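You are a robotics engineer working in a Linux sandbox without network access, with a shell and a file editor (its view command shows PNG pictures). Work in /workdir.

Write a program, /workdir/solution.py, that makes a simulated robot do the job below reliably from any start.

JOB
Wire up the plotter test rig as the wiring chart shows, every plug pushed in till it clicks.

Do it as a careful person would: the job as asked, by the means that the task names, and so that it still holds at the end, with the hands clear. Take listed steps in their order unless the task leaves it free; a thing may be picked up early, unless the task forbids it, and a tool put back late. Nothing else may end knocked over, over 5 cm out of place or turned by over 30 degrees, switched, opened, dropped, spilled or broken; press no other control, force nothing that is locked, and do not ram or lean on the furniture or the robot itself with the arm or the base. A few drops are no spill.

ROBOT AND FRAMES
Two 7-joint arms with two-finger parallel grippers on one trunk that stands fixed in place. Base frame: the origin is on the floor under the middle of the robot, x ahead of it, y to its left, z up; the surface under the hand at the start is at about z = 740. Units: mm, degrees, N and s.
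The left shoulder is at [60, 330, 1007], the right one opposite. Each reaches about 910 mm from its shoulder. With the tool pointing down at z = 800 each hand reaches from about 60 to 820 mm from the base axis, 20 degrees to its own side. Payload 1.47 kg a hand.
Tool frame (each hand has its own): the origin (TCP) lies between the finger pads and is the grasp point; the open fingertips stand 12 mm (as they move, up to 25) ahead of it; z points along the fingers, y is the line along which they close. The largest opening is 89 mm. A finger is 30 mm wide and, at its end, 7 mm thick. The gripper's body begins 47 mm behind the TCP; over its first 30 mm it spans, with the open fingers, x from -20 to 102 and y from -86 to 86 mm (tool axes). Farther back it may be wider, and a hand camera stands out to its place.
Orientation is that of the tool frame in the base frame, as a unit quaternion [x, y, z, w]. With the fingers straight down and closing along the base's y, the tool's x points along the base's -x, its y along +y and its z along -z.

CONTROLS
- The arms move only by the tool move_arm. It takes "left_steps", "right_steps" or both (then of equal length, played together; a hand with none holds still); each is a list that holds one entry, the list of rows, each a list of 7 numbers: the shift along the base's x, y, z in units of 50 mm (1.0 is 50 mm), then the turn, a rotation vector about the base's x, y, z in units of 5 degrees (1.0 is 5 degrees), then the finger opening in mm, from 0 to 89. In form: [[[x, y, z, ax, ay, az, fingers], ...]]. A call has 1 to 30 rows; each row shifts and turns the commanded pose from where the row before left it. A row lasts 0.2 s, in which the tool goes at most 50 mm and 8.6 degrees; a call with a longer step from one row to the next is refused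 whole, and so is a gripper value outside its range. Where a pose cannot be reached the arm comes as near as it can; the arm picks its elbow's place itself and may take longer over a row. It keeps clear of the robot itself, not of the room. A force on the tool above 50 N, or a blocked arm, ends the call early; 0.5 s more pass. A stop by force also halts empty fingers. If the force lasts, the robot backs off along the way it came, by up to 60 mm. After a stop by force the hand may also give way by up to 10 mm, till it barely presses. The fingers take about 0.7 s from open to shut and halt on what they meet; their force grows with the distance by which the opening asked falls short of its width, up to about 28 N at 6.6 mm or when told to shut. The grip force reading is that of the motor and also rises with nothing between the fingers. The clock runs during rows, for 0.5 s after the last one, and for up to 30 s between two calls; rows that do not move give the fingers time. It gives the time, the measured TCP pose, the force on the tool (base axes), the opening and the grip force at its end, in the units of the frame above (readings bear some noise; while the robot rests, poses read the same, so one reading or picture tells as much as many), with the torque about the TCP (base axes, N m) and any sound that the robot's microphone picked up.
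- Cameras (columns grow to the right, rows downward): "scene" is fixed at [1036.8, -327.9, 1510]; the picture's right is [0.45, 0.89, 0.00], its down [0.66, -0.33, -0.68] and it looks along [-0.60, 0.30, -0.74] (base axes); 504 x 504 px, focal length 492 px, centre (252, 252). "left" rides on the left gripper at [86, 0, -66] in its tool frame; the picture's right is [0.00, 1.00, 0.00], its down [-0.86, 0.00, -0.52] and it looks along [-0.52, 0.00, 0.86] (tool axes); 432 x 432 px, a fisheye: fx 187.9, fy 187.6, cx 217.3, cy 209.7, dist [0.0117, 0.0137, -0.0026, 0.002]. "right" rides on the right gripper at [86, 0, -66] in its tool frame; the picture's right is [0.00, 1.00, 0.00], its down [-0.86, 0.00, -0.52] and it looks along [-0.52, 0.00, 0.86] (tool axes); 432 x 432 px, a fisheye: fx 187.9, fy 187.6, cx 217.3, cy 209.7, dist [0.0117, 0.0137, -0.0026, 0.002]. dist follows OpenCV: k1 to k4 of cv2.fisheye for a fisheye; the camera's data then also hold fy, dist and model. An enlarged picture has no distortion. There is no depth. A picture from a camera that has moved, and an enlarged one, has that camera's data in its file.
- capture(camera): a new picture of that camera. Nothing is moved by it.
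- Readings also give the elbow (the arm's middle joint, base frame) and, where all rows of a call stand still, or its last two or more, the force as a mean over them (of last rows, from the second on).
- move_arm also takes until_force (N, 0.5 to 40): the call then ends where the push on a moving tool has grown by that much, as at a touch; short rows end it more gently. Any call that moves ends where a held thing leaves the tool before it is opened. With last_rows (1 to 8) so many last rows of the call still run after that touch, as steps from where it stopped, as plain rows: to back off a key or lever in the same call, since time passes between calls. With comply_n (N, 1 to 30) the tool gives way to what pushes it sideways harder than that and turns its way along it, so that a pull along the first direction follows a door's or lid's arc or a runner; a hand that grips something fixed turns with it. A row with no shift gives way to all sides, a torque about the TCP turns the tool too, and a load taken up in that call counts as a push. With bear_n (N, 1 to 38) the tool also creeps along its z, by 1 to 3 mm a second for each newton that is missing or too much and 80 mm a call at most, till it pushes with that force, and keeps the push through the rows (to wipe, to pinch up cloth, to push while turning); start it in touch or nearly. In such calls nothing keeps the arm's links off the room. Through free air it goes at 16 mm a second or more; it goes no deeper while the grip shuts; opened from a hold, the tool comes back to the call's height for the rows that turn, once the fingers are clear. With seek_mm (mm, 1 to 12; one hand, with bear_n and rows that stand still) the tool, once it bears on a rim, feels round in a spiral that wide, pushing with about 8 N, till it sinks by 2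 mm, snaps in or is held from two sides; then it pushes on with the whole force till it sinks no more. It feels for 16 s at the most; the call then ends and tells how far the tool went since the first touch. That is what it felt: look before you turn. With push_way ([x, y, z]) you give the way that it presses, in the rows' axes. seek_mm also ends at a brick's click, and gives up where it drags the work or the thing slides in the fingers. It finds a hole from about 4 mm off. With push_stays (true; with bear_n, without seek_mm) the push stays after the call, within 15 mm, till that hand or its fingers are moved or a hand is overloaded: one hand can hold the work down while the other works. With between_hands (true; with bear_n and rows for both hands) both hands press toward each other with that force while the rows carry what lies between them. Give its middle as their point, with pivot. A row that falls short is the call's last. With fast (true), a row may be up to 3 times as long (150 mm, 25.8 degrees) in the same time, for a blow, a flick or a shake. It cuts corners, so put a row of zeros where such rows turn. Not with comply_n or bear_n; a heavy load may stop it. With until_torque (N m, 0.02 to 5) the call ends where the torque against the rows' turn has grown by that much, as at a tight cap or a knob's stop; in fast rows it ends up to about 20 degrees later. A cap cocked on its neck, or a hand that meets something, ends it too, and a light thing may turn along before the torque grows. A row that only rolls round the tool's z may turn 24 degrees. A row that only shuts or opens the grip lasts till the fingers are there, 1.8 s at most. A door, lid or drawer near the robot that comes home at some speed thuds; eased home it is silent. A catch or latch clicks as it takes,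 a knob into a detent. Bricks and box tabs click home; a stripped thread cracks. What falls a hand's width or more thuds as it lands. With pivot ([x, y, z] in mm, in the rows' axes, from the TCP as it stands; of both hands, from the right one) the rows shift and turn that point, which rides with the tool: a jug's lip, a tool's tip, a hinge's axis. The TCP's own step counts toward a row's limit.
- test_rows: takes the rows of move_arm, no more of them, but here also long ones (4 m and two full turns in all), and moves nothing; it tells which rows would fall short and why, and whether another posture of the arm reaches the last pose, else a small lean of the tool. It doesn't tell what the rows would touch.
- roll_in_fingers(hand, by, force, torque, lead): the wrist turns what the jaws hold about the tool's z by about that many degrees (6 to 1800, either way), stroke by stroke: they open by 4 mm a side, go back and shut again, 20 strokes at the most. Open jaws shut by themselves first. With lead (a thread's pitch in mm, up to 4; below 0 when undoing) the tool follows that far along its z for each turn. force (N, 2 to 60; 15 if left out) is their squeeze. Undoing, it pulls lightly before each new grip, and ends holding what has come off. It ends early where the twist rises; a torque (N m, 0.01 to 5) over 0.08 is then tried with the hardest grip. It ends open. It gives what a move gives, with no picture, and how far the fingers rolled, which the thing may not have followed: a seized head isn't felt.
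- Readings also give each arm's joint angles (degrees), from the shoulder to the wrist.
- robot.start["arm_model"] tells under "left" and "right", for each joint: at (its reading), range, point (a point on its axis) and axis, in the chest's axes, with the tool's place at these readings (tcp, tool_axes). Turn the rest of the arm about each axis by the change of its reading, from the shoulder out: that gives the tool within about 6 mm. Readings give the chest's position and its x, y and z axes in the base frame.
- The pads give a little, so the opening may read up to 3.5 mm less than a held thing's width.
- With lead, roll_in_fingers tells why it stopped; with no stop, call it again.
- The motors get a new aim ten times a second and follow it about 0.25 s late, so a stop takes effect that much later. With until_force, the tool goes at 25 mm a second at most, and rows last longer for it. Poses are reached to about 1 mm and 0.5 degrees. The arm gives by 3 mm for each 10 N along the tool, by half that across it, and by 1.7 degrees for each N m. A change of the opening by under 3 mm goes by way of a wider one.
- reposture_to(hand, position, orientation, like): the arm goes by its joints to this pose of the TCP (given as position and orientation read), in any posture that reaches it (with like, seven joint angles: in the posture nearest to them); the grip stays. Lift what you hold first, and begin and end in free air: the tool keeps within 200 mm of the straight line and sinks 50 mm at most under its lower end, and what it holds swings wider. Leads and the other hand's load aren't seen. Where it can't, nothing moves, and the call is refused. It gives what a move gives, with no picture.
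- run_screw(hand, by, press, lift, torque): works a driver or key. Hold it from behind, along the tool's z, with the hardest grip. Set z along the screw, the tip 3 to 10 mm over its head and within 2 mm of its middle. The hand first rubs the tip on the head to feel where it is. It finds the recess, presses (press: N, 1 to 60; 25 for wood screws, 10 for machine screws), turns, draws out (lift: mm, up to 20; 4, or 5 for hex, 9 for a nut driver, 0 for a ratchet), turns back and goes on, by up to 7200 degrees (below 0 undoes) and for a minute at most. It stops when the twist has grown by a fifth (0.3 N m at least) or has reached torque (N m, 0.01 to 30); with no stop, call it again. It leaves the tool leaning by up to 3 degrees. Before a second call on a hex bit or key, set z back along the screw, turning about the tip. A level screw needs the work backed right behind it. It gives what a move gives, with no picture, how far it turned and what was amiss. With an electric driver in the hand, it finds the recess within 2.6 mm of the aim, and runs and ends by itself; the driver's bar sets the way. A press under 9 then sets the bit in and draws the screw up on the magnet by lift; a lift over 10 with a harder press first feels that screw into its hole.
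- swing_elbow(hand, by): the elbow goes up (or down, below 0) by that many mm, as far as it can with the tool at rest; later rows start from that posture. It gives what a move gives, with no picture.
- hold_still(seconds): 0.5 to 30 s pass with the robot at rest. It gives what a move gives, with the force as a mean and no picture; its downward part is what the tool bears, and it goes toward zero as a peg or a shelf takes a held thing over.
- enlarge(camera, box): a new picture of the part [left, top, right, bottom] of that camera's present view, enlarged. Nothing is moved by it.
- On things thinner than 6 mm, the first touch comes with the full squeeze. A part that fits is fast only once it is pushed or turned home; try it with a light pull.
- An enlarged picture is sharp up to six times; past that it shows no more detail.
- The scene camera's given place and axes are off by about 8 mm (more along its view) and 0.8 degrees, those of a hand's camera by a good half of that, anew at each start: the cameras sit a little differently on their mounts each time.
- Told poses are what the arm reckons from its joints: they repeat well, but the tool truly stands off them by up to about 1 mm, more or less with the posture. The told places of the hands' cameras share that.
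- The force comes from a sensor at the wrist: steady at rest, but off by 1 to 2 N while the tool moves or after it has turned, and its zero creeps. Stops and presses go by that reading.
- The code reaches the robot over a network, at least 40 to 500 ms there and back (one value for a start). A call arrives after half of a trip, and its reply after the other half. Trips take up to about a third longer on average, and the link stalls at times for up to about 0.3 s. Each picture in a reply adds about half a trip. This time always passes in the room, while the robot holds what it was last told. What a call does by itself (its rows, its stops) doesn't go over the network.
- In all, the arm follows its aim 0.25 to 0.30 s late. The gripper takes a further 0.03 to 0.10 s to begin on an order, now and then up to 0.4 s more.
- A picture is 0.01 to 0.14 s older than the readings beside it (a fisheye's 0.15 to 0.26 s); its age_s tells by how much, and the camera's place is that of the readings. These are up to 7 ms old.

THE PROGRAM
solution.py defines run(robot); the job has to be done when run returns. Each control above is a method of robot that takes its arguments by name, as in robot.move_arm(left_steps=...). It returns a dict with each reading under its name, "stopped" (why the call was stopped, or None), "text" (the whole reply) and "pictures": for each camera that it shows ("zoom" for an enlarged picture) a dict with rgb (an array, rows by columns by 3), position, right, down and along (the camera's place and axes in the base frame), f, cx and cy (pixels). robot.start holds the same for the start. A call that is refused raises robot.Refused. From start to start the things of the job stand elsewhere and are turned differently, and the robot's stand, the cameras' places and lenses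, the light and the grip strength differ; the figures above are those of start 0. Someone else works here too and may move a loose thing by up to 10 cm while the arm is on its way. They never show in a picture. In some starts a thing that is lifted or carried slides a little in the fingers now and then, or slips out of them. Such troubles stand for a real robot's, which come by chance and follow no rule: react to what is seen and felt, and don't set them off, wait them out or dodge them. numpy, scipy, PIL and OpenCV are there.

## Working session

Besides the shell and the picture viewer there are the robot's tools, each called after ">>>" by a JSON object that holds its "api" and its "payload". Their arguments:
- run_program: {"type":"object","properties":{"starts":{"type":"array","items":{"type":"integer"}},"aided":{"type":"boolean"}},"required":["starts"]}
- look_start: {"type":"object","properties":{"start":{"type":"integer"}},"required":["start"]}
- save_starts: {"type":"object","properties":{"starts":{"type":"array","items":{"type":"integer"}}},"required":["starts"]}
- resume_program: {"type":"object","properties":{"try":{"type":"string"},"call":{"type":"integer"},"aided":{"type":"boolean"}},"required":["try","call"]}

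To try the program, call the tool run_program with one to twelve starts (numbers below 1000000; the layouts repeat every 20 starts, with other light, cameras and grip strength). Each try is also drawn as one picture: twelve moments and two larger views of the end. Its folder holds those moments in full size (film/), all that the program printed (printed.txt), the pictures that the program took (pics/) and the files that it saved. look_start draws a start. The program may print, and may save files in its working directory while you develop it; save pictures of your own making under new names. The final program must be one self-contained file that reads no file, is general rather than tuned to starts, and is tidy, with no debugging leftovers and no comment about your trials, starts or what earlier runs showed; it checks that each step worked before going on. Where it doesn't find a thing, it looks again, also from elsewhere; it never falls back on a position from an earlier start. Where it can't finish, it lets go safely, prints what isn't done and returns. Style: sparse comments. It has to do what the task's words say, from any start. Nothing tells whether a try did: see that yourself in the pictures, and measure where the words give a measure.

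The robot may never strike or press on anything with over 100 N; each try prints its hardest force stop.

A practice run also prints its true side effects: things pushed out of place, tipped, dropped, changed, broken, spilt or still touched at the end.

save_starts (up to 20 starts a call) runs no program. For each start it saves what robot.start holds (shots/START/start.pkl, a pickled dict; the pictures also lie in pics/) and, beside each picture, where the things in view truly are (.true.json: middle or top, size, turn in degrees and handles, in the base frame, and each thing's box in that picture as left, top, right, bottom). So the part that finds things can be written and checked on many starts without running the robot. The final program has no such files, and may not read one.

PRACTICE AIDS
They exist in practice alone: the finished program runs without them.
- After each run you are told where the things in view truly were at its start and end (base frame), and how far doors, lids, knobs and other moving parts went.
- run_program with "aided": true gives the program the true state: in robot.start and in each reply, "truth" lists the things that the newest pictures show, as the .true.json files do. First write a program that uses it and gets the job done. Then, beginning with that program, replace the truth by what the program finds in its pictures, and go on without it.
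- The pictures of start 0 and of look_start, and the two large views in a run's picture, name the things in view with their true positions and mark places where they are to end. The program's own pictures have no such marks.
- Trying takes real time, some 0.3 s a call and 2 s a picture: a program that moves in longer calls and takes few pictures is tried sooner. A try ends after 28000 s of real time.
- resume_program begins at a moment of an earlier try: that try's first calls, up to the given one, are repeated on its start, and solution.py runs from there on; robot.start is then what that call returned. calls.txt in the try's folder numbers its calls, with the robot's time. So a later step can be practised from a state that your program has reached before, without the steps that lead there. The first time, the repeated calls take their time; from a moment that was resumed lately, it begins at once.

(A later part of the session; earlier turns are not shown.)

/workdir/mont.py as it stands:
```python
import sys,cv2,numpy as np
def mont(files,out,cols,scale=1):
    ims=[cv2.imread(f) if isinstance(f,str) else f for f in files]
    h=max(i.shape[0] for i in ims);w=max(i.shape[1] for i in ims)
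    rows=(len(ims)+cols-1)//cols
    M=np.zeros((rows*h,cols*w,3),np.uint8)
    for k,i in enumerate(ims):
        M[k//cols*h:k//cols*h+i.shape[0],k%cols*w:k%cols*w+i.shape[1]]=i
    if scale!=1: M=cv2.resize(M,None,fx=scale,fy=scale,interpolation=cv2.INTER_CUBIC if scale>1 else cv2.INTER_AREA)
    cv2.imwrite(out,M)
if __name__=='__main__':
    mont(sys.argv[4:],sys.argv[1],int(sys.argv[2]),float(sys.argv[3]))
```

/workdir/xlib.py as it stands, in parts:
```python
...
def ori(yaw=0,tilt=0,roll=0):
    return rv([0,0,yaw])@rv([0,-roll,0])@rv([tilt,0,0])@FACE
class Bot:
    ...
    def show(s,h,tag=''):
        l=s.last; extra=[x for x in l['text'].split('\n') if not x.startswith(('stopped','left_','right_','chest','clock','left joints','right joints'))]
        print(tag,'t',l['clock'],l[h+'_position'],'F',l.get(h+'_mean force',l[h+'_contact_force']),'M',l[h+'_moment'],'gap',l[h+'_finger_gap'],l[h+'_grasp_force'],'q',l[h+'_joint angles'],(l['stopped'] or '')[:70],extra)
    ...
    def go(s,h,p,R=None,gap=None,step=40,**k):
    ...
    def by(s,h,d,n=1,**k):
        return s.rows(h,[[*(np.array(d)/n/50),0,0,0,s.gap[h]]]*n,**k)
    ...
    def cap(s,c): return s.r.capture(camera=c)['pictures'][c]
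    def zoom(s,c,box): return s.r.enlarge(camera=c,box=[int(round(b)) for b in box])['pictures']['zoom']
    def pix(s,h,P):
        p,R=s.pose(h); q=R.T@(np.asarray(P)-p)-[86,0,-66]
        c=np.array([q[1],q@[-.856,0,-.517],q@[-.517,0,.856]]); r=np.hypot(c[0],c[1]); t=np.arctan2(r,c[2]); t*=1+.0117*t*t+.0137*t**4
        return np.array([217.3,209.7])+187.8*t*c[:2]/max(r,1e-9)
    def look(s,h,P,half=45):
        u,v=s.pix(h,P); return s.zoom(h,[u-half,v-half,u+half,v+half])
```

>>> {"api": "run_program", "payload": {"starts": [0]}}

```text
start 0: the program ran to its end; ended at 87 s after 39 calls; force stops 0; side effects: none; picture: runs/008_start0/film.png
truly, at the start (base frame, mm): yellow lead middle [631.0, -58.0, 743.0]; yellow plug middle [556.0, 48.0, 746.0], turned 20.0 degrees; yellow plug middle [618.0, 71.0, 746.0], turned 20.0 degrees; blue lead middle [438.0, -178.0, 742.0]; blue plug middle [396.0, -56.0, 746.0], turned 5.0 degrees; blue plug middle [462.0, -51.0, 746.0], turned 5.0 degrees; red lead middle [753.0, -175.0, 743.0]; red plug middle [729.0, -47.0, 746.0], turned -4.0 degrees; red plug middle [795.0, -52.0, 746.0], turned -4.0 degrees; green lead middle [424.0, -61.0, 744.0]; green plug middle [431.0, 69.0, 746.0], turned -22.0 degrees; green plug middle [492.0, 44.0, 746.0], turned -22.0 degrees; wiring chart middle [547.0, 295.0, 873.0], turned 1.0 degrees
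truly, at the end (base frame, mm): yellow lead middle [631.0, -58.0, 743.0]; yellow plug middle [556.0, 48.0, 746.0], turned 20.0 degrees; yellow plug middle [618.0, 71.0, 746.0], turned 20.0 degrees; blue lead middle [438.0, -178.0, 742.0]; blue plug middle [396.0, -56.0, 746.0], turned 5.0 degrees; blue plug middle [462.0, -51.0, 746.0], turned 5.0 degrees; red lead middle [754.0, -175.0, 743.0]; red plug middle [738.0, -49.0, 746.0], turned -7.0 degrees; red plug middle [795.0, -52.0, 746.0], turned -4.0 degrees; green lead middle [424.0, -61.0, 744.0]; green plug middle [431.0, 69.0, 746.0], turned -22.0 degrees; green plug middle [492.0, 44.0, 746.0], turned -22.0 degrees; wiring chart middle [547.0, 295.0, 873.0], turned 1.0 degrees
-31.124297908763133 42.47894372500938
 t 9.6 [559.5, -38.6, 999.6] F [0.2, -0.19, -0.59] M [0.01, 0.0, 0.02] gap 19.6 0.1 q [30.1, 6.8, 5.2, 122.4, -20.1, 9.2, -157.4]  []
(array([559.5, -38.6, 999.6]), array([[-0.63,  0.52,  0.57],
       [ 0.38,  0.86, -0.35],
       [-0.67, -0.  , -0.74]]))
 t 14.1 [559.6, -39.6, 999.6] F [0.57, -0.75, 0.4] M [0.1, 0.1, 0.06] gap 19.6 0.1 q [41.6, 6.9, -6.1, 122.6, -16.1, 8.6, -70.5]  []
(array([559.6, -39.6, 999.6]), array([[-0.52, -0.63,  0.58],
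       [-0.85,  0.39, -0.35],
       [-0.  , -0.67, -0.74]]))
at t 21.4 [718.0, -51.3, 771.6] F [0.1, -1.1, 0.5] M [0.15, 0.04, 0.11] gap 27.7 0.1 q [41.0, 59.8, -13.8, 67.9, -1.5, 31.7, -56.6]  []
shut t 24.4 [718.5, -52.2, 774.0] F [-0.56, -1.01, 4.85] M [0.12, 0.02, 0.12] gap 0.0 22.3 q [41.1, 59.6, -13.9, 68.1, -1.5, 31.4, -56.5]  []
up t 25.8 [718.4, -51.7, 800.0] F [0.6, -1.0, 0.3] M [0.12, 0.11, 0.1] gap 0.0 22.6 q [41.1, 56.9, -13.7, 68.3, -1.8, 34.2, -56.9]  []
 t 46.6 [718.4, -51.9, 800.1] F [0.37, -0.99, 0.16] M [0.14, 0.1, 0.1] gap 0.0 23.0 q [41.1, 56.9, -13.7, 68.2, -1.8, 34.2, -56.9]  []
at t 54.1 [723.7, -52.1, 772.7] F [-0.6, -0.7, 2.8] M [0.15, -0.02, 0.09] gap 28.0 0.3 q [35.3, 67.9, -8.2, 47.7, 0.5, 51.1, -61.6]  []
shut t 57.1 [724.7, -52.5, 776.4] F [0.07, -0.17, 7.71] M [0.17, -0.02, 0.09] gap 0.0 22.3 q [35.2, 67.6, -8.2, 47.6, 0.6, 51.1, -61.2]  []
up t 58.6 [723.7, -51.7, 796.0] F [0.6, -0.7, 0.2] M [0.09, 0.08, 0.07] gap 0.0 22.8 q [35.1, 65.6, -8.0, 48.0, 0.4, 53.0, -61.4] stopped in row 2 (left hand): the held thing left the tool; the comman []
 t 79.4 [723.8, -51.8, 796.2] F [0.47, -1.05, 0.03] M [0.1, 0.06, 0.07] gap 0.0 23.0 q [35.1, 65.6, -8.0, 48.0, 0.4, 53.0, -61.4]  []
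 t 86.1 [310.8, 84.3, 797.9] F [-0.4, -1.0, 0.1] M [0.13, -0.07, 0.04] gap 0.0 22.7 q [44.4, -3.0, 0.0, 153.0, 0.0, 30.2, -45.6]  []
```

```bash
cd /workdir; python3 mont.py v/a.png 4 1 $(ls runs/008_start0/pics/*.png | tail -n +4)
```

```text
(no output)
```

View /workdir/v/a.png

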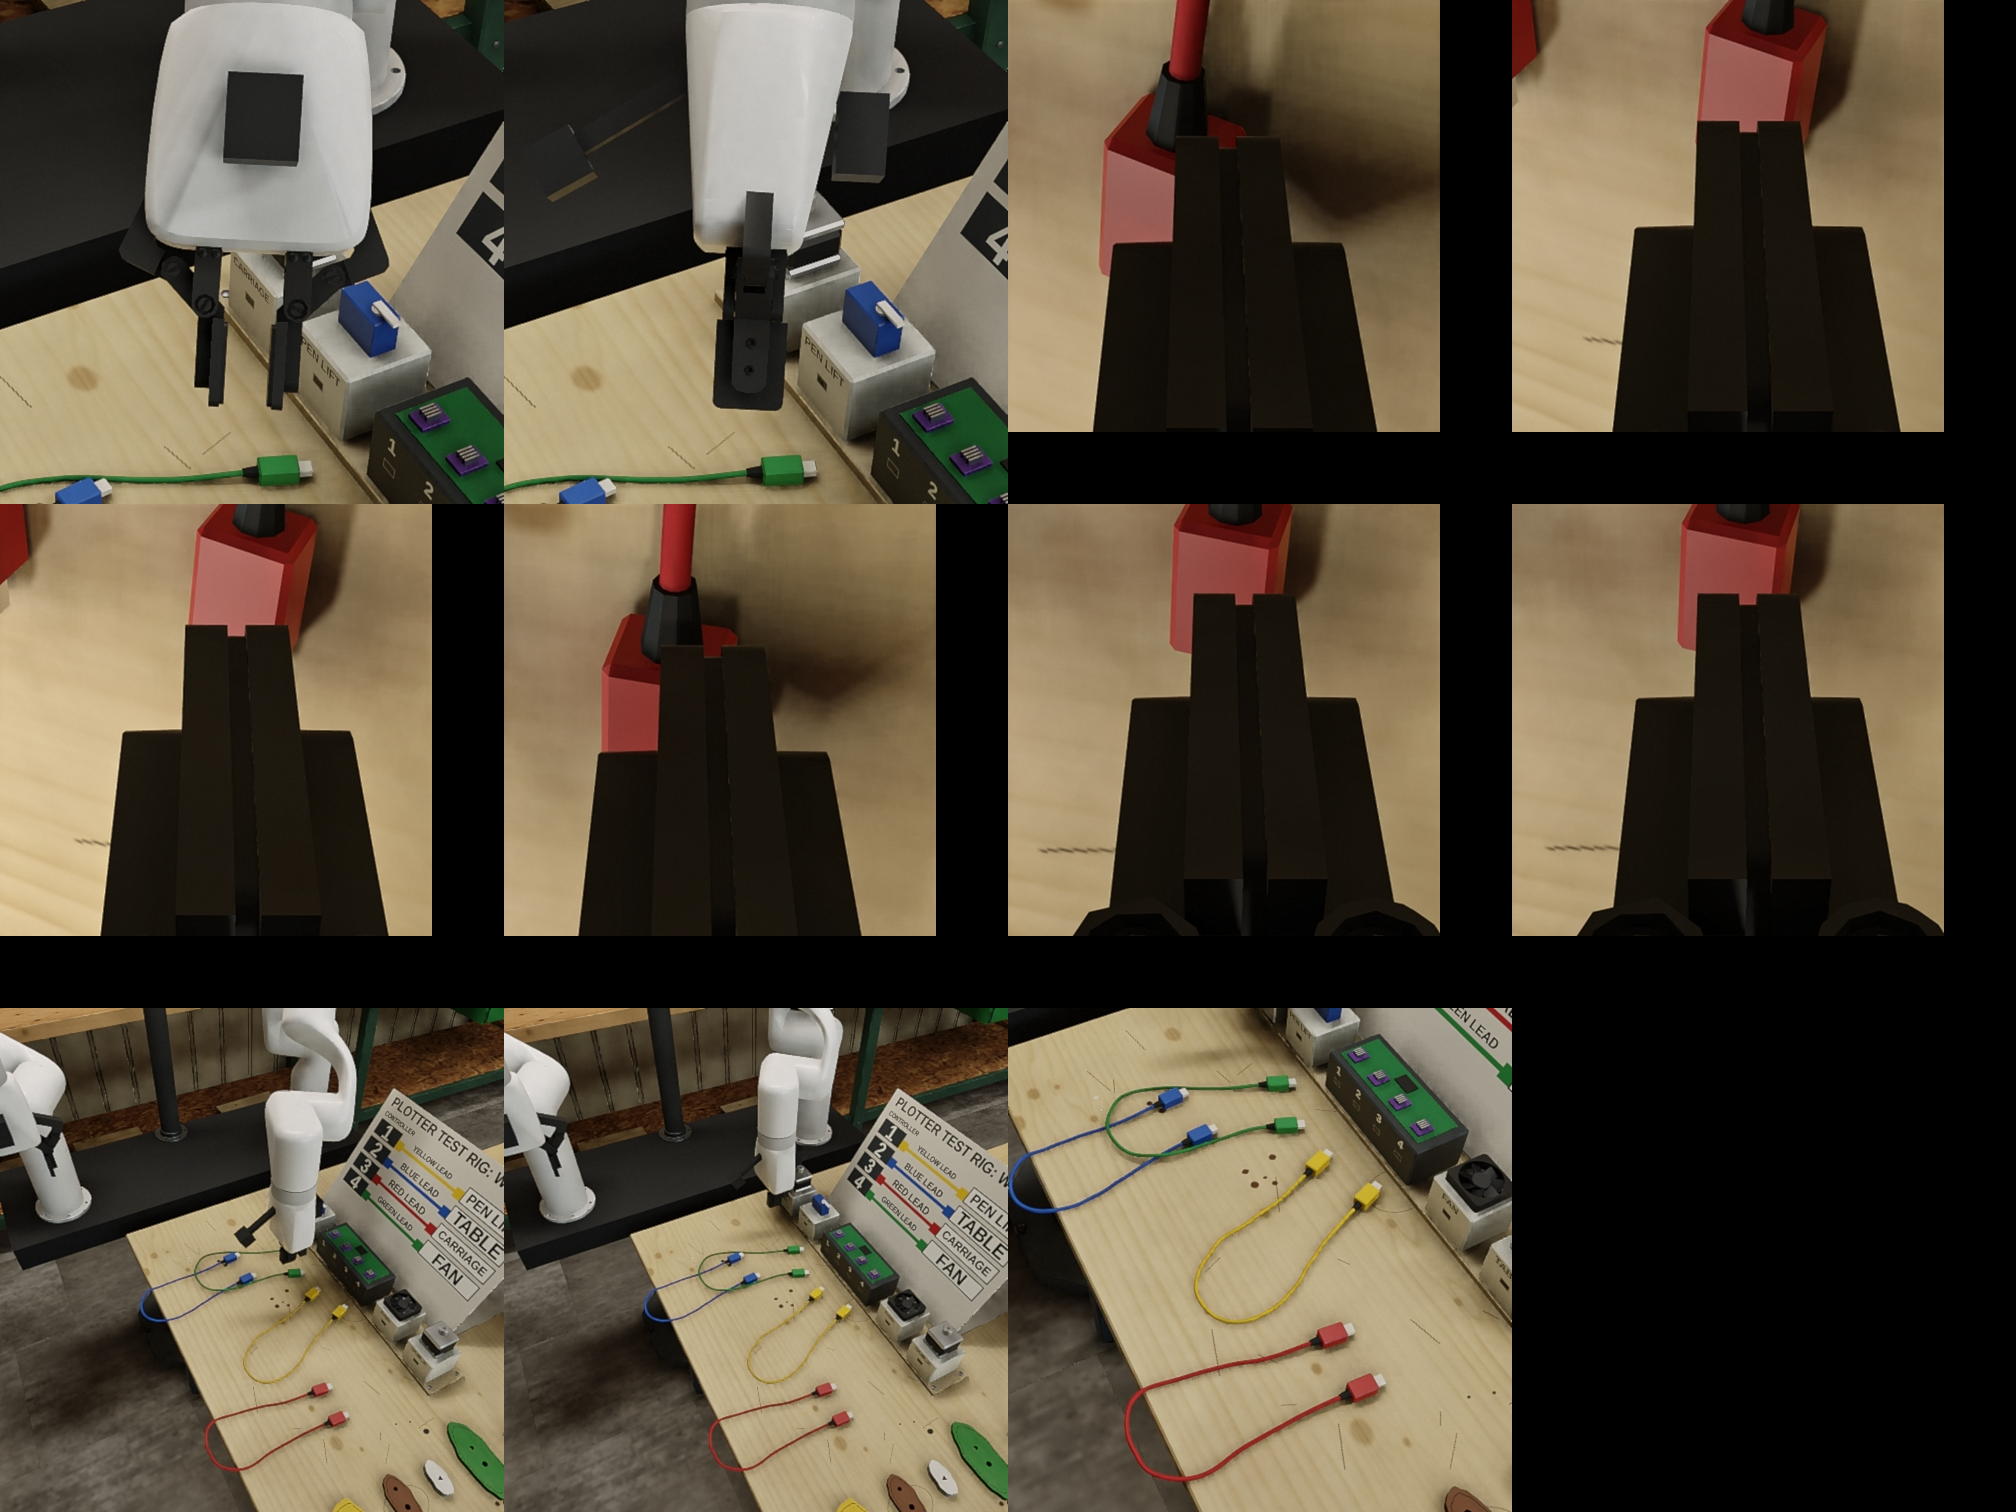

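```bash
cd /workdir; cat > e7.py <<'E'
def aim(P,R,dist,up=8):
    a=np.radians(31.1-up); d=R@[-np.sin(a),0,np.cos(a)]
    return np.asarray(P)-d*dist-R@[86,0,-66]
def region(b,h,pts):
    uv=np.array([b.pix(h,p) for p in pts]); lo,hi=np.clip(uv.min(0),0,432),np.clip(uv.max(0),0,432)
    z=b.zoom(h,[*lo,*hi]); print(lo,hi,z['rgb'].shape,z['f'],z['cx'],z['cy']); return z
def run(robot):
    b=Bot(robot); h='left'
    ch=[t for t in robot.start['truth'] if t['name']=='wiring chart'][0]['centre']
    c,f=ch[0]-3,ch[1]-180
    b.go('right',[350,-380,1050])
    b.go(h,[480,0,1080],ori(0,0)); b.by(h,[0,0,0]); b.cap(h); b.look(h,[c,f+30,815],50)
    b.go(h,[min(c,540),f+60,1100],ori(0,20)); b.by(h,[0,0,0]); b.show(h); b.cap(h)
    region(b,h,[[c+x,f+90+(z-740)*.466,z] for x in(-210,0,210) for z in (780,1005)])
    b.go(h,[c,f-20,970],ori(0,-31)); b.by(h,[0,0,0]); b.show(h); b.cap(h)
    for x0 in (-350,-20):
        region(b,h,[[c+x0+x,f+y,745] for x in(0,180,370) for y in (-340,-150,20)])
    S=np.array([c,f,779.])
    for k,(yaw,tilt,roll,dist) in enumerate([(0,-5,0,230),(35,20,0,220),(0,25,0,220),(-35,20,0,220),(0,10,30,220),(0,10,-20,220)]):
        R=ori(yaw,tilt,roll); b.go(h,aim(S,R,dist),R); b.by(h,[0,0,0],2); b.show(h)
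        region(b,h,[S+[x,0,z] for x in(-85,85) for z in (-20,35)])
        if k in (1,2): region(b,h,[S+[x,0,z] for x in(-275,-110) for z in (-20,35)])
        if k in (2,3): region(b,h,[S+[x,0,z] for x in(275,110) for z in (-20,35)])
        if k==2: b.cap(h)
    for t in robot.start['truth']:
        if t['name'].endswith('plug') and np.hypot(t['centre'][0]-60,t['centre'][1]-330)<690 and t['name'][:3] not in getattr(b,'done',''):
            b.done=getattr(b,'done','')+t['name'][:3]
            R=ori(t['yaw'],0); P=np.array(t['centre'])
            b.go(h,P+R@[8,0,-75],R,gap=40); b.by(h,[0,0,0],2); b.look(h,P,45); print(t)
E
cat xlib.py e7.py > solution.py
```

```text
(no output)
```

>>> {"api": "run_program", "payload": {"starts": [0,1,5,9,17,18], "aided": true}}

```text
start 0: the program ran to its end; ended at 41 s after 46 calls; force stops 0; side effects: none; picture: runs/009_start0/film.png
truly, at the start (base frame, mm): yellow lead middle [631.0, -58.0, 743.0]; yellow plug middle [556.0, 48.0, 746.0], turned 20.0 degrees; yellow plug middle [618.0, 71.0, 746.0], turned 20.0 degrees; blue lead middle [438.0, -178.0, 742.0]; blue plug middle [396.0, -56.0, 746.0], turned 5.0 degrees; blue plug middle [462.0, -51.0, 746.0], turned 5.0 degrees; red lead middle [753.0, -175.0, 743.0]; red plug middle [729.0, -47.0, 746.0], turned -4.0 degrees; red plug middle [795.0, -52.0, 746.0], turned -4.0 degrees; green lead middle [424.0, -61.0, 744.0]; green plug middle [431.0, 69.0, 746.0], turned -22.0 degrees; green plug middle [492.0, 44.0, 746.0], turned -22.0 degrees; wiring chart middle [547.0, 295.0, 873.0], turned 1.0 degrees
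truly, at the end (base frame, mm): yellow lead middle [631.0, -58.0, 743.0]; yellow plug middle [556.0, 48.0, 746.0], turned 20.0 degrees; yellow plug middle [618.0, 71.0, 746.0], turned 20.0 degrees; blue lead middle [438.0, -178.0, 742.0]; blue plug middle [396.0, -56.0, 746.0], turned 5.0 degrees; blue plug middle [462.0, -51.0, 746.0], turned 5.0 degrees; red lead middle [753.0, -175.0, 743.0]; red plug middle [729.0, -47.0, 746.0], turned -4.0 degrees; red plug middle [795.0, -52.0, 746.0], turned -4.0 degrees; green lead middle [424.0, -61.0, 744.0]; green plug middle [431.0, 69.0, 746.0], turned -22.0 degrees; green plug middle [492.0, 44.0, 746.0], turned -22.0 degrees; wiring chart middle [547.0, 295.0, 873.0], turned 1.0 degrees
truly, parts that move: hand granulator crank turns from 0 (shut) to 360 (open) degrees: 0 at the start, 0 to 0 on the way, 0 at the end
 t 9.1 [539.7, 175.5, 1100.7] F [-0.22, -0.7, -0.12] M [0.06, -0.08, 0.03] gap 88.8 0.1 q [32.6, 12.5, -6.9, 80.2, -16.5, 95.9, -64.8]  []
[ 95.22 118.43] [336.12 250.4 ] (432, 432, 3) 265.7 220.1 264.9
 t 12.6 [544.1, 94.5, 969.5] F [0.01, -0.47, 1.08] M [0.06, 0.01, -0.01] gap 88.8 0.0 q [21.1, 7.5, -5.9, 112.8, 37.2, 57.2, -94.8]  []
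[205.44  74.51] [371.77 254.51] (432, 432, 3) 289.6 32.2 339.8
[61.76 74.48] [228.25 254.44] (432, 432, 3) 287.6 401.7 342.4
 t 15.8 [544.3, 123.8, 924.7] F [-0.1, -0.59, 0.37] M [0.08, -0.02, 0.03] gap 88.8 0.1 q [27.7, 11.7, -6.8, 110.3, 7.3, 56.5, -73.1]  []
[141.03 179.15] [294.47 194.37] (432, 432, 3) 497.4 215.2 280.0
 t 19.0 [570.3, 76.2, 907.0] F [-0.11, -0.74, -0.14] M [0.09, -0.06, 0.02] gap 88.8 0.1 q [39.1, 39.2, -13.9, 70.9, -0.4, 88.3, -28.2]  []
[139.31 141.15] [271.05 230.95] (432, 432, 3) 561.5 259.5 296.2
[275.52 205.49] [331.34 258.11] (432, 432, 3) 1132.9 -365.3 62.1
 t 22.1 [543.5, 57.4, 902.8] F [-0.12, -0.77, -0.33] M [0.1, -0.03, 0.04] gap 88.8 0.1 q [44.8, 32.0, -9.7, 84.4, -15.1, 79.5, -48.9]  []
[140.32 172.2 ] [292.77 208.19] (432, 432, 3) 495.5 218.3 271.6
[300.11 173.93] [397.87 209.23] (432, 432, 3) 464.4 -218.1 281.0
[ 34.9  173.01] [133.3  207.37] (432, 432, 3) 457.5 651.3 285.2
 t 25.5 [517.4, 75.8, 906.3] F [0.08, -0.61, -0.39] M [0.1, -0.04, 0.05] gap 88.8 0.2 q [41.4, 14.1, -5.2, 111.1, -22.7, 57.5, -75.9]  []
[163.74 140.77] [295.45 231.1 ] (432, 432, 3) 566.0 172.4 296.6
[103.79 205.45] [159.18 258.14] (432, 432, 3) 1136.9 796.0 61.9
 t 28.9 [476.6, 91.0, 895.2] F [0.37, -1.15, 0.04] M [0.13, 0.01, 0.13] gap 88.8 0.1 q [44.6, -0.5, -7.5, 136.3, -48.3, 35.6, -12.1]  []
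[146.02 161.84] [291.88 228.89] (432, 432, 3) 517.4 210.3 258.6
 t 32.1 [589.8, 91.0, 905.7] F [-0.14, -0.4, -0.04] M [0.04, -0.03, 0.01] gap 88.8 0.1 q [28.6, 48.7, -7.6, 54.1, 3.9, 99.9, -69.5]  []
[143.33 165.16] [292.2  219.77] (432, 432, 3) 507.2 215.3 266.1
{'name': 'yellow plug', 'centre': [556.0, 48.0, 746.0], 'size': [16.0, 13.0, 45.0], 'yaw': 20.0, 'tilt': 90, 'foot_top_z': [740.0, 753.0]}
{'name': 'blue plug', 'centre': [396.0, -56.0, 746.0], 'size': [16.0, 13.0, 45.0], 'yaw': 5.0, 'tilt': 90, 'foot_top_z': [740.0, 753.0]}
{'name': 'green plug', 'centre': [431.0, 69.0, 746.0], 'size': [16.0, 13.0, 45.0], 'yaw': -22.0, 'tilt': 90, 'foot_top_z': [740.0, 753.0]}

start 1: the program ran to its end; ended at 46 s after 49 calls; force stops 0; side effects: none; picture: runs/009_start1/film.png
truly, at the start (base frame, mm): yellow lead middle [554.0, -69.0, 743.0]; yellow plug middle [552.0, 61.0, 746.0], turned -13.0 degrees; yellow plug middle [616.0, 46.0, 746.0], turned -13.0 degrees; blue lead middle [292.0, -105.0, 744.0]; blue plug middle [262.0, 21.0, 746.0], turned -1.0 degrees; blue plug middle [327.0, 20.0, 746.0], turned -2.0 degrees; red lead middle [748.0, -53.0, 743.0]; red plug middle [671.0, 51.0, 746.0], turned 22.0 degrees; red plug middle [732.0, 76.0, 746.0], turned 22.0 degrees; green lead middle [369.0, -87.0, 743.0]; green plug middle [393.0, 40.0, 746.0], turned -26.0 degrees; green plug middle [453.0, 12.0, 746.0], turned -26.0 degrees; wiring chart middle [475.0, 296.0, 873.0], turned -1.0 degrees; contour slice middle [987.0, -119.0, 745.0], turned 0.0 degrees
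truly, at the end (base frame, mm): yellow lead middle [554.0, -69.0, 743.0]; yellow plug middle [552.0, 61.0, 746.0], turned -13.0 degrees; yellow plug middle [616.0, 46.0, 746.0], turned -13.0 degrees; blue lead middle [292.0, -105.0, 744.0]; blue plug middle [262.0, 21.0, 746.0], turned -1.0 degrees; blue plug middle [327.0, 20.0, 746.0], turned -2.0 degrees; red lead middle [748.0, -53.0, 743.0]; red plug middle [671.0, 51.0, 746.0], turned 22.0 degrees; red plug middle [732.0, 76.0, 746.0], turned 22.0 degrees; green lead middle [369.0, -87.0, 743.0]; green plug middle [393.0, 40.0, 746.0], turned -26.0 degrees; green plug middle [453.0, 12.0, 746.0], turned -26.0 degrees; wiring chart middle [475.0, 296.0, 873.0], turned -1.0 degrees
 t 9.7 [472.1, 175.9, 1099.9] F [-0.12, -0.55, 0.02] M [0.04, -0.03, -0.02] gap 89.0 0.1 q [81.5, 0.2, -51.3, 95.3, -17.2, 94.8, -59.8]  []
[ 96.92 118.  ] [337.8 250.4] (432, 432, 3) 265.7 215.3 264.7
 t 12.7 [471.8, 96.3, 969.7] F [0.11, -0.29, -0.06] M [0.01, 0.03, -0.03] gap 89.0 0.1 q [94.9, -21.8, -71.4, 130.5, 11.4, 44.6, -74.6]  []
[205.72  75.02] [372.04 254.56] (432, 432, 3) 289.6 31.4 339.8
[62.06 75.07] [228.53 254.62] (432, 432, 3) 288.8 400.8 339.9
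 t 15.5 [471.8, 124.1, 925.3] F [-0.01, -0.4, -0.05] M [0.04, -0.01, -0.01] gap 89.0 0.0 q [94.5, -1.9, -69.4, 125.6, 3.5, 52.8, -66.8]  []
[141.07 179.88] [293.78 195.28] (432, 432, 3) 498.2 215.2 277.5
 t 18.4 [499.5, 77.2, 906.7] F [-0.27, -0.48, 0.05] M [0.05, -0.07, -0.06] gap 89.0 0.0 q [77.6, 40.1, -59.8, 90.7, 22.6, 85.6, -41.4]  []
[139.75 141.67] [271.61 230.64] (432, 432, 3) 562.0 255.9 294.2
[275.85 205.05] [331.72 257.15] (432, 432, 3) 1111.4 -358.5 68.8
 t 21.4 [471.2, 58.1, 902.6] F [-0.13, -0.51, 0.05] M [0.03, -0.01, -0.02] gap 89.0 0.0 q [90.5, 34.0, -59.4, 101.4, 8.3, 74.2, -60.7]  []
[140.66 172.93] [292.94 208.67] (432, 432, 3) 499.3 216.6 269.0
[300.33 174.37] [398.45 209.44] (432, 432, 3) 464.4 -218.1 281.0
[ 35.74 173.76] [133.72 208.03] (432, 432, 3) 462.1 650.5 282.1
 t 24.4 [445.5, 78.0, 907.3] F [0.02, -0.29, -0.01] M [0.01, -0.01, 0.0] gap 89.0 0.1 q [108.0, 10.2, -68.5, 124.2, -13.5, 54.5, -77.1]  []
[163.03 139.14] [294.99 229.43] (432, 432, 3) 560.0 174.4 302.7
[103.13 203.86] [158.58 256.72] (432, 432, 3) 1115.2 789.1 71.6
 t 27.5 [405.2, 91.6, 895.9] F [0.06, -0.36, -0.07] M [0.01, 0.01, 0.0] gap 89.0 0.1 q [101.0, -17.2, -54.0, 144.3, -60.8, 50.0, 2.2]  []
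[146.64 162.7 ] [292.14 229.1 ] (432, 432, 3) 522.0 208.7 257.5
 t 30.8 [517.3, 92.5, 904.6] F [-0.16, -0.43, 0.07] M [0.04, -0.02, -0.03] gap 89.0 0.1 q [61.8, 40.4, -48.7, 82.4, 24.1, 92.6, -81.1]  []
[143.45 164.92] [293.2  220.15] (432, 432, 3) 503.2 213.7 265.7
{'name': 'yellow plug', 'centre': [552.0, 61.0, 746.0], 'size': [16.0, 13.0, 45.0], 'yaw': -13.0, 'tilt': 90, 'foot_top_z': [740.0, 753.0]}
{'name': 'blue plug', 'centre': [262.0, 21.0, 746.0], 'size': [16.0, 13.0, 45.0], 'yaw': -1.0, 'tilt': 90, 'foot_top_z': [740.0, 753.0]}
{'name': 'red plug', 'centre': [671.0, 51.0, 746.0], 'size': [16.0, 13.0, 45.0], 'yaw': 22.0, 'tilt': 90, 'foot_top_z': [740.0, 753.0]}
{'name': 'green plug', 'centre': [393.0, 40.0, 746.0], 'size': [16.0, 13.0, 45.0], 'yaw': -26.0, 'tilt': 90, 'foot_top_z': [740.0, 753.0]}

start 5: the program ran to its end; ended at 38 s after 46 calls; force stops 0; side effects: none; picture: runs/009_start5/film.png
truly, at the start (base frame, mm): yellow lead middle [690.0, -86.0, 743.0]; yellow plug middle [665.0, 41.0, 746.0], turned -4.0 degrees; yellow plug middle [730.0, 37.0, 746.0], turned -4.0 degrees; blue lead middle [291.0, -48.0, 742.0]; blue plug middle [314.0, 80.0, 746.0], turned -25.0 degrees; blue plug middle [374.0, 52.0, 746.0], turned -25.0 degrees; red lead middle [832.0, -87.0, 743.0]; red plug middle [812.0, 41.0, 746.0], turned -6.0 degrees; red plug middle [877.0, 35.0, 746.0], turned -6.0 degrees; green lead middle [465.0, -109.0, 743.0]; green plug middle [485.0, 19.0, 746.0], turned -24.0 degrees; green plug middle [546.0, -7.0, 746.0], turned -24.0 degrees; wiring chart middle [636.0, 289.0, 873.0], turned 1.0 degrees
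truly, at the end (base frame, mm): yellow lead middle [690.0, -86.0, 743.0]; yellow plug middle [665.0, 41.0, 746.0], turned -4.0 degrees; yellow plug middle [730.0, 37.0, 746.0], turned -4.0 degrees; blue lead middle [291.0, -48.0, 742.0]; blue plug middle [314.0, 80.0, 746.0], turned -25.0 degrees; blue plug middle [374.0, 52.0, 746.0], turned -25.0 degrees; red lead middle [832.0, -87.0, 743.0]; red plug middle [812.0, 41.0, 746.0], turned -6.0 degrees; red plug middle [877.0, 35.0, 746.0], turned -6.0 degrees; green lead middle [465.0, -109.0, 743.0]; green plug middle [485.0, 19.0, 746.0], turned -24.0 degrees; green plug middle [546.0, -7.0, 746.0], turned -24.0 degrees; wiring chart middle [636.0, 289.0, 873.0], turned 1.0 degrees
 t 8.3 [540.1, 168.8, 1099.9] F [-2.02, 1.82, -4.51] M [-0.06, -0.27, -0.08] gap 88.8 0.1 q [49.7, 14.6, -27.2, 79.3, -11.8, 95.4, -67.1]  []
[ 60.93 120.  ] [290.38 249.41] (432, 432, 3) 265.3 314.9 269.9
 t 11.4 [633.4, 89.0, 969.5] F [-1.78, 2.23, -4.47] M [-0.68, -0.23, 0.15] gap 88.8 0.1 q [27.6, 24.9, -18.2, 90.0, 42.4, 65.9, -96.6]  []
[206.77  74.88] [373.3  254.61] (432, 432, 3) 288.3 29.0 340.0
[63.23 74.82] [229.49 254.59] (432, 432, 3) 290.1 399.4 339.9
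 t 14.2 [632.6, 117.6, 924.7] F [-1.94, 2.13, -4.54] M [-0.45, -0.29, 0.05] gap 88.8 0.0 q [38.9, 30.8, -26.5, 85.5, 19.8, 66.6, -82.0]  []
[139.44 179.39] [292.83 194.44] (432, 432, 3) 494.0 220.0 279.8
 t 17.2 [655.8, 78.5, 910.1] F [-1.98, 2.39, -5.72] M [-0.19, -0.14, 0.02] gap 88.8 0.0 q [32.4, 66.1, -28.6, 24.7, 16.3, 104.4, -41.5]  []
[141.26 146.64] [279.62 227.85] (432, 432, 3) 536.8 239.1 286.7
[282.79 203.46] [346.07 254.23] (432, 432, 3) 937.0 -341.1 102.2
 t 20.0 [632.6, 51.5, 902.0] F [-1.97, 1.72, -4.5] M [0.01, -0.25, -0.11] gap 88.8 0.1 q [47.7, 56.2, -31.3, 49.6, 3.2, 90.8, -63.8]  []
[139.77 172.22] [292.76 207.98] (432, 432, 3) 495.5 218.3 271.6
[299.92 173.12] [397.98 208.  ] (432, 432, 3) 463.7 -217.7 284.1
[ 34.25 173.35] [132.46 208.67] (432, 432, 3) 453.3 652.4 282.2
 t 23.1 [605.8, 70.3, 907.3] F [-1.79, 1.11, -2.88] M [-0.08, -0.31, -0.09] gap 88.8 0.1 q [56.3, 31.1, -30.5, 91.8, -5.4, 58.8, -92.7]  []
[163.64 140.71] [294.43 231.  ] (432, 432, 3) 570.4 173.8 297.1
[104.04 205.62] [159.23 258.31] (432, 432, 3) 1136.9 796.0 58.5
 t 26.1 [566.0, 84.4, 894.9] F [-4.35, 1.45, -3.88] M [-0.13, -0.83, -0.2] gap 88.8 0.0 q [80.6, 18.7, -51.5, 123.2, -22.4, 26.6, -35.6]  []
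[145.92 162.44] [291.77 229.8 ] (432, 432, 3) 517.4 210.3 257.1
 t 29.0 [657.0, 86.0, 904.0] F [-1.0, 2.14, -4.71] M [-0.24, -0.04, 0.06] gap 88.8 0.0 q [30.7, 63.4, -23.7, 30.0, 14.6, 101.9, -72.6]  []
[139.62 171.62] [298.34 215.61] (432, 432, 3) 477.8 210.6 259.0
{'name': 'yellow plug', 'centre': [665.0, 41.0, 746.0], 'size': [16.0, 13.0, 45.0], 'yaw': -4.0, 'tilt': 90, 'foot_top_z': [740.0, 753.0]}
{'name': 'blue plug', 'centre': [314.0, 80.0, 746.0], 'size': [16.0, 13.0, 45.0], 'yaw': -25.0, 'tilt': 90, 'foot_top_z': [740.0, 753.0]}
{'name': 'green plug', 'centre': [485.0, 19.0, 746.0], 'size': [16.0, 13.0, 45.0], 'yaw': -24.0, 'tilt': 90, 'foot_top_z': [740.0, 753.0]}

start 9: the program ran to its end; ended at 49 s after 46 calls; force stops 0; side effects: none; picture: runs/009_start9/film.png
truly, at the start (base frame, mm): yellow lead middle [752.0, 11.0, 744.0]; yellow plug middle [654.0, 95.0, 746.0], turned 35.0 degrees; yellow plug middle [708.0, 133.0, 746.0], turned 35.0 degrees; blue lead middle [407.0, -89.0, 742.0]; blue plug middle [376.0, 37.0, 746.0], turned -1.0 degrees; blue plug middle [442.0, 36.0, 746.0], turned -1.0 degrees; red lead middle [773.0, -35.0, 744.0]; red plug middle [799.0, 93.0, 747.0], turned -26.0 degrees; red plug middle [858.0, 62.0, 746.0], turned -27.0 degrees; green lead middle [532.0, -19.0, 743.0]; green plug middle [539.0, 110.0, 746.0], turned -18.0 degrees; green plug middle [602.0, 90.0, 746.0], turned -18.0 degrees; wiring chart middle [593.0, 393.0, 873.0], turned 1.0 degrees
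truly, at the end (base frame, mm): yellow lead middle [752.0, 11.0, 744.0]; yellow plug middle [654.0, 95.0, 746.0], turned 35.0 degrees; yellow plug middle [708.0, 133.0, 746.0], turned 35.0 degrees; blue lead middle [407.0, -89.0, 742.0]; blue plug middle [376.0, 37.0, 746.0], turned -1.0 degrees; blue plug middle [442.0, 36.0, 746.0], turned -1.0 degrees; red lead middle [773.0, -35.0, 744.0]; red plug middle [799.0, 93.0, 747.0], turned -26.0 degrees; red plug middle [858.0, 62.0, 746.0], turned -27.0 degrees; green lead middle [532.0, -19.0, 743.0]; green plug middle [539.0, 110.0, 746.0], turned -18.0 degrees; green plug middle [602.0, 90.0, 746.0], turned -18.0 degrees; wiring chart middle [593.0, 393.0, 873.0], turned 1.0 degrees
 t 10.3 [540.1, 273.0, 1100.3] F [0.29, -0.65, 0.2] M [0.11, 0.02, 0.02] gap 88.7 0.0 q [74.2, 9.4, -63.7, 91.1, -11.2, 88.4, -78.8]  []
[ 76.59 118.99] [314.03 250.21] (432, 432, 3) 266.8 268.1 267.0
 t 14.1 [590.0, 193.5, 970.4] F [0.16, -0.04, 0.09] M [0.05, -0.01, 0.0] gap 88.7 0.0 q [48.2, 20.1, -52.6, 103.1, 49.3, 74.0, -111.1]  []
[205.78  74.61] [371.79 253.94] (432, 432, 3) 291.1 30.5 341.5
[62.23 74.7 ] [228.68 254.03] (432, 432, 3) 290.2 401.7 341.6
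 t 17.6 [590.1, 221.0, 924.4] F [0.36, -0.42, 0.18] M [0.07, 0.05, -0.01] gap 88.7 0.0 q [58.8, 25.0, -56.8, 104.2, 28.8, 64.1, -98.9]  []
[140.88 179.76] [294.29 195.14] (432, 432, 3) 498.2 215.2 277.5
 t 21.0 [617.2, 175.6, 906.8] F [0.23, -0.65, 0.36] M [0.11, -0.03, -0.03] gap 88.7 0.0 q [53.4, 52.0, -57.0, 70.2, 26.0, 90.5, -53.6]  []
[140.62 140.19] [272.23 230.67] (432, 432, 3) 565.4 254.5 298.1
[276.54 205.19] [331.87 257.99] (432, 432, 3) 1127.0 -370.3 62.9
 t 24.7 [590.4, 154.5, 902.1] F [0.22, -0.25, 0.23] M [0.04, -0.02, -0.01] gap 88.7 0.0 q [70.6, 44.6, -59.9, 89.9, 14.1, 72.7, -78.1]  []
[141.57 173.14] [293.82 208.81] (432, 432, 3) 499.3 213.7 269.2
[301.06 174.36] [398.82 209.29] (432, 432, 3) 460.4 -219.3 280.8
[ 36.14 173.99] [134.33 208.57] (432, 432, 3) 462.1 650.5 280.8
 t 28.7 [562.5, 174.7, 907.3] F [0.23, -0.42, 0.1] M [0.07, 0.01, 0.02] gap 88.7 0.2 q [82.2, 23.7, -63.6, 115.6, 2.3, 48.5, -104.8]  []
[162.79 140.67] [293.83 230.73] (432, 432, 3) 566.0 175.8 296.4
[103.12 205.32] [158.43 257.97] (432, 432, 3) 1130.9 800.9 62.3
 t 32.7 [522.5, 189.2, 895.3] F [0.37, -0.5, 0.08] M [0.07, 0.01, 0.03] gap 88.7 0.1 q [118.2, 24.7, -94.7, 143.5, 7.3, 16.1, -65.8]  []
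[145.57 161.64] [291.47 228.55] (432, 432, 3) 521.1 211.9 258.8
 t 36.4 [636.2, 189.0, 905.3] F [0.27, -0.63, 0.02] M [0.09, -0.01, -0.01] gap 88.7 0.0 q [32.6, 57.5, -40.7, 47.1, 24.6, 104.6, -88.7]  []
[143.98 165.56] [292.83 220.34] (432, 432, 3) 507.6 212.1 264.6
{'name': 'yellow plug', 'centre': [654.0, 95.0, 746.0], 'size': [16.0, 13.0, 45.0], 'yaw': 35.0, 'tilt': 90, 'foot_top_z': [740.0, 753.0]}
{'name': 'blue plug', 'centre': [376.0, 37.0, 746.0], 'size': [16.0, 13.0, 45.0], 'yaw': -1.0, 'tilt': 90, 'foot_top_z': [740.0, 753.0]}
{'name': 'green plug', 'centre': [539.0, 110.0, 746.0], 'size': [16.0, 13.0, 45.0], 'yaw': -18.0, 'tilt': 90, 'foot_top_z': [740.0, 753.0]}

start 17: the program ran to its end; ended at 36 s after 46 calls; force stops 0; side effects: none; picture: runs/009_start17/film.png
truly, at the start (base frame, mm): yellow lead middle [491.0, -211.0, 743.0]; yellow plug middle [475.0, -82.0, 747.0], turned -8.0 degrees; yellow plug middle [540.0, -91.0, 746.0], turned -8.0 degrees; blue lead middle [369.0, -164.0, 744.0]; blue plug middle [329.0, -27.0, 746.0], turned 4.0 degrees; blue plug middle [388.0, -53.0, 747.0], turned 13.0 degrees; red lead middle [759.0, -130.0, 743.0]; red plug middle [707.0, -11.0, 746.0], turned 9.0 degrees; red plug middle [772.0, -1.0, 746.0], turned 9.0 degrees; green lead middle [468.0, -102.0, 743.0]; green plug middle [469.0, 25.0, 746.0], turned -15.0 degrees; green plug middle [534.0, 11.0, 746.0], turned -16.0 degrees; wiring chart middle [536.0, 235.0, 873.0], turned 0.0 degrees
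truly, at the end (base frame, mm): yellow lead middle [491.0, -211.0, 743.0]; yellow plug middle [475.0, -82.0, 747.0], turned -8.0 degrees; yellow plug middle [540.0, -91.0, 746.0], turned -8.0 degrees; blue lead middle [369.0, -164.0, 744.0]; blue plug middle [329.0, -27.0, 746.0], turned 4.0 degrees; blue plug middle [388.0, -53.0, 747.0], turned 13.0 degrees; red lead middle [759.0, -130.0, 743.0]; red plug middle [707.0, -11.0, 746.0], turned 9.0 degrees; red plug middle [772.0, -1.0, 746.0], turned 9.0 degrees; green lead middle [468.0, -102.0, 743.0]; green plug middle [469.0, 25.0, 746.0], turned -15.0 degrees; green plug middle [534.0, 11.0, 746.0], turned -16.0 degrees; wiring chart middle [536.0, 235.0, 873.0], turned 0.0 degrees
 t 7.4 [532.7, 115.1, 1100.5] F [0.73, -0.37, -0.11] M [0.1, 0.07, -0.07] gap 88.9 0.0 q [26.0, 18.4, 8.9, 71.7, -19.4, 101.0, -57.1]  []
[ 96.88 118.7 ] [337.67 250.68] (432, 432, 3) 266.3 215.4 262.9
 t 10.3 [532.9, 34.7, 969.7] F [0.62, -0.26, 0.03] M [0.11, 0.07, -0.14] gap 88.9 0.1 q [11.5, 9.1, 11.9, 111.8, 34.5, 52.0, -86.8]  []
[205.03  74.46] [371.04 254.36] (432, 432, 3) 289.7 33.6 342.3
[61.13 74.5 ] [227.64 254.33] (432, 432, 3) 289.0 404.0 341.8
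 t 13.0 [533.0, 63.9, 924.7] F [0.73, -0.4, -0.18] M [0.05, 0.06, -0.1] gap 88.9 0.1 q [19.7, 14.2, 8.9, 107.3, 2.6, 55.9, -63.2]  []
[141.57 179.15] [294.98 194.55] (432, 432, 3) 497.8 212.0 278.9
 t 15.8 [560.2, 17.0, 907.4] F [0.57, -0.57, -0.06] M [0.15, 0.06, -0.12] gap 88.9 0.0 q [33.7, 45.6, 2.0, 58.8, -7.7, 94.6, -18.9]  []
[139.75 140.33] [271.05 230.19] (432, 432, 3) 565.4 257.9 299.9
[275.25 204.8 ] [330.67 257.25] (432, 432, 3) 1119.2 -354.9 67.7
 t 18.6 [532.8, -3.0, 902.1] F [0.83, -0.45, 0.08] M [0.11, 0.11, -0.05] gap 88.9 0.0 q [38.9, 39.2, 5.8, 72.1, -21.5, 87.4, -41.6]  []
[140.68 172.62] [293.31 208.21] (432, 432, 3) 499.3 216.6 270.4
[300.54 173.51] [398.65 208.37] (432, 432, 3) 460.4 -219.3 282.1
[ 35.44 173.67] [133.43 208.73] (432, 432, 3) 458.1 651.7 280.6
 t 21.5 [505.9, 16.2, 907.4] F [0.45, -0.4, -0.23] M [0.1, 0.01, -0.04] gap 88.9 0.0 q [32.1, 19.9, 11.8, 102.6, -26.4, 63.6, -68.6]  []
[163.07 141.3 ] [293.89 231.39] (432, 432, 3) 566.0 175.8 296.4
[103.14 206.06] [158.57 258.82] (432, 432, 3) 1111.4 787.8 58.0
 t 24.5 [466.3, 31.2, 895.4] F [0.76, -0.49, 0.08] M [0.11, 0.07, -0.07] gap 88.9 0.0 q [37.4, 5.3, 7.6, 128.7, -47.0, 41.3, -7.7]  []
[146.83 161.71] [292.96 228.64] (432, 432, 3) 516.9 207.0 258.4
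 t 27.9 [578.7, 31.3, 905.1] F [0.7, -0.42, -0.23] M [0.1, 0.07, -0.1] gap 88.9 0.0 q [26.9, 56.5, 7.3, 40.4, -4.7, 105.7, -59.9]  []
[143.62 164.8 ] [293.06 219.45] (432, 432, 3) 507.2 211.9 267.7
{'name': 'yellow plug', 'centre': [475.0, -82.0, 747.0], 'size': [16.0, 13.0, 45.0], 'yaw': -8.0, 'tilt': 90, 'foot_top_z': [740.0, 753.0]}
{'name': 'blue plug', 'centre': [329.0, -27.0, 746.0], 'size': [16.0, 13.0, 45.0], 'yaw': 4.0, 'tilt': 90, 'foot_top_z': [740.0, 753.0]}
{'name': 'green plug', 'centre': [469.0, 25.0, 746.0], 'size': [16.0, 13.0, 45.0], 'yaw': -15.0, 'tilt': 90, 'foot_top_z': [740.0, 753.0]}

start 18: the program ran to its end; ended at 55 s after 46 calls; force stops 0; side effects: none; picture: runs/009_start18/film.png
truly, at the start (base frame, mm): yellow lead middle [733.0, -60.0, 743.0]; yellow plug middle [648.0, 38.0, 746.0], turned 25.0 degrees; yellow plug middle [707.0, 66.0, 746.0], turned 26.0 degrees; blue lead middle [466.0, -127.0, 744.0]; blue plug middle [377.0, -33.0, 746.0], turned 30.0 degrees; blue plug middle [435.0, -1.0, 746.0], turned 28.0 degrees; red lead middle [734.0, -139.0, 745.0]; red plug middle [777.0, -16.0, 747.0], turned -36.0 degrees; red plug middle [832.0, -55.0, 747.0], turned -34.0 degrees; green lead middle [560.0, -131.0, 743.0]; green plug middle [528.0, -8.0, 746.0], turned 0.0 degrees; green plug middle [594.0, -3.0, 746.0], turned -1.0 degrees; wiring chart middle [585.0, 286.0, 873.0], turned 0.0 degrees
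truly, at the end (base frame, mm): yellow lead middle [733.0, -60.0, 743.0]; yellow plug middle [648.0, 38.0, 746.0], turned 25.0 degrees; yellow plug middle [707.0, 66.0, 746.0], turned 26.0 degrees; blue lead middle [466.0, -127.0, 744.0]; blue plug middle [377.0, -33.0, 746.0], turned 30.0 degrees; blue plug middle [435.0, -1.0, 746.0], turned 28.0 degrees; red lead middle [734.0, -139.0, 745.0]; red plug middle [777.0, -16.0, 747.0], turned -36.0 degrees; red plug middle [832.0, -55.0, 747.0], turned -34.0 degrees; green lead middle [560.0, -131.0, 743.0]; green plug middle [528.0, -8.0, 746.0], turned 0.0 degrees; green plug middle [594.0, -3.0, 746.0], turned -1.0 degrees; wiring chart middle [585.0, 286.0, 873.0], turned 0.0 degrees
 t 10.4 [540.6, 166.5, 1100.3] F [-0.14, 0.17, -0.28] M [-0.07, 0.12, -0.03] gap 88.8 0.0 q [40.2, 13.9, -15.3, 78.8, -14.6, 96.1, -65.3]  []
[ 79.65 118.09] [318.4  249.75] (432, 432, 3) 266.4 259.8 267.5
 t 14.8 [581.5, 85.7, 969.9] F [-0.1, 0.13, -0.32] M [-0.06, 0.18, -0.03] gap 88.8 0.1 q [28.2, 14.9, -14.6, 103.5, 39.6, 60.3, -95.5]  []
[205.72  74.8 ] [372.15 254.5 ] (432, 432, 3) 289.6 31.4 339.8
[62.36 74.76] [228.4  254.48] (432, 432, 3) 290.2 402.7 341.6
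 t 19.3 [582.6, 114.6, 924.9] F [-0.4, 0.31, -0.56] M [-0.07, 0.14, -0.03] gap 88.8 0.1 q [36.7, 19.6, -18.2, 100.3, 12.4, 59.7, -76.6]  []
[141.65 179.34] [294.91 194.39] (432, 432, 3) 497.8 212.0 280.2
 t 23.7 [608.3, 68.2, 905.9] F [-0.16, 0.09, -0.59] M [-0.05, 0.2, -0.03] gap 88.8 0.0 q [39.5, 51.9, -22.2, 51.1, 7.1, 96.5, -32.4]  []
[138.95 140.71] [271.22 231.3 ] (432, 432, 3) 561.5 259.5 296.2
[275.56 205.69] [331.13 258.41] (432, 432, 3) 1132.9 -365.3 58.7
 t 28.0 [582.0, 47.4, 902.7] F [-0.1, 0.13, -0.38] M [-0.05, 0.13, -0.02] gap 88.8 0.1 q [50.7, 41.9, -22.4, 71.3, -6.2, 82.6, -56.6]  []
[141.14 173.3 ] [293.03 208.51] (432, 432, 3) 499.3 216.6 269.0
[300.22 174.22] [398.05 208.83] (432, 432, 3) 464.4 -218.1 281.0
[ 35.88 174.18] [133.9  208.81] (432, 432, 3) 462.1 650.5 280.8
 t 33.5 [554.5, 68.0, 907.1] F [-0.16, 0.23, -0.24] M [-0.07, 0.07, -0.02] gap 88.8 0.0 q [50.8, 21.0, -18.1, 102.8, -16.3, 57.7, -82.1]  []
[162.49 140.54] [293.95 230.43] (432, 432, 3) 561.5 177.8 297.5
[102.73 204.94] [158.19 257.51] (432, 432, 3) 1130.9 800.9 62.3
 t 38.0 [515.0, 81.8, 894.7] F [-0.04, 0.21, -0.43] M [-0.03, 0.12, 0.0] gap 88.8 0.1 q [60.8, 6.4, -26.2, 129.4, -43.4, 33.4, -17.7]  []
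[145.42 162.31] [291.63 229.18] (432, 432, 3) 513.7 211.9 258.4
 t 42.2 [622.9, 81.8, 905.3] F [-0.29, 0.11, -0.72] M [-0.06, 0.17, -0.02] gap 88.8 0.1 q [29.2, 61.1, -15.1, 32.7, 9.9, 106.8, -70.9]  []
[145.43 167.46] [295.31 219.05] (432, 432, 3) 504.0 207.2 264.5
{'name': 'yellow plug', 'centre': [648.0, 38.0, 746.0], 'size': [16.0, 13.0, 45.0], 'yaw': 25.0, 'tilt': 90, 'foot_top_z': [740.0, 753.0]}
{'name': 'blue plug', 'centre': [377.0, -33.0, 746.0], 'size': [16.0, 13.0, 45.0], 'yaw': 30.0, 'tilt': 90, 'foot_top_z': [740.0, 753.0]}
{'name': 'green plug', 'centre': [528.0, -8.0, 746.0], 'size': [16.0, 13.0, 45.0], 'yaw': 0.0, 'tilt': 90, 'foot_top_z': [740.0, 753.0]}
```

```bash
ls /workdir/runs
```

```text
002_start0
003_start0
004_start0
005_start0
006_start0
007_start0
008_start0
009_start0
009_start1
009_start17
009_start18
009_start5
009_start9
```

```bash
cd /workdir; ls runs/009_start5/pics/*.png | tail -n +4 | xargs -n1 basename | tr '\n' ' '; python3 mont.py v/a.png 5 0.9 $(ls runs/009_start5/pics/*.png | tail -n +4 | head -20)
```

```text
005_left.png 006_zoom.png 009_left.png 010_zoom.png 014_left.png 015_zoom.png 016_zoom.png 019_zoom.png 023_zoom.png 024_zoom.png 027_zoom.png 028_zoom.png 029_zoom.png 030_left.png 034_zoom.png 035_zoom.png 038_zoom.png 042_zoom.png 045_zoom.png 049_zoom.png 052_zoom.png 
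```

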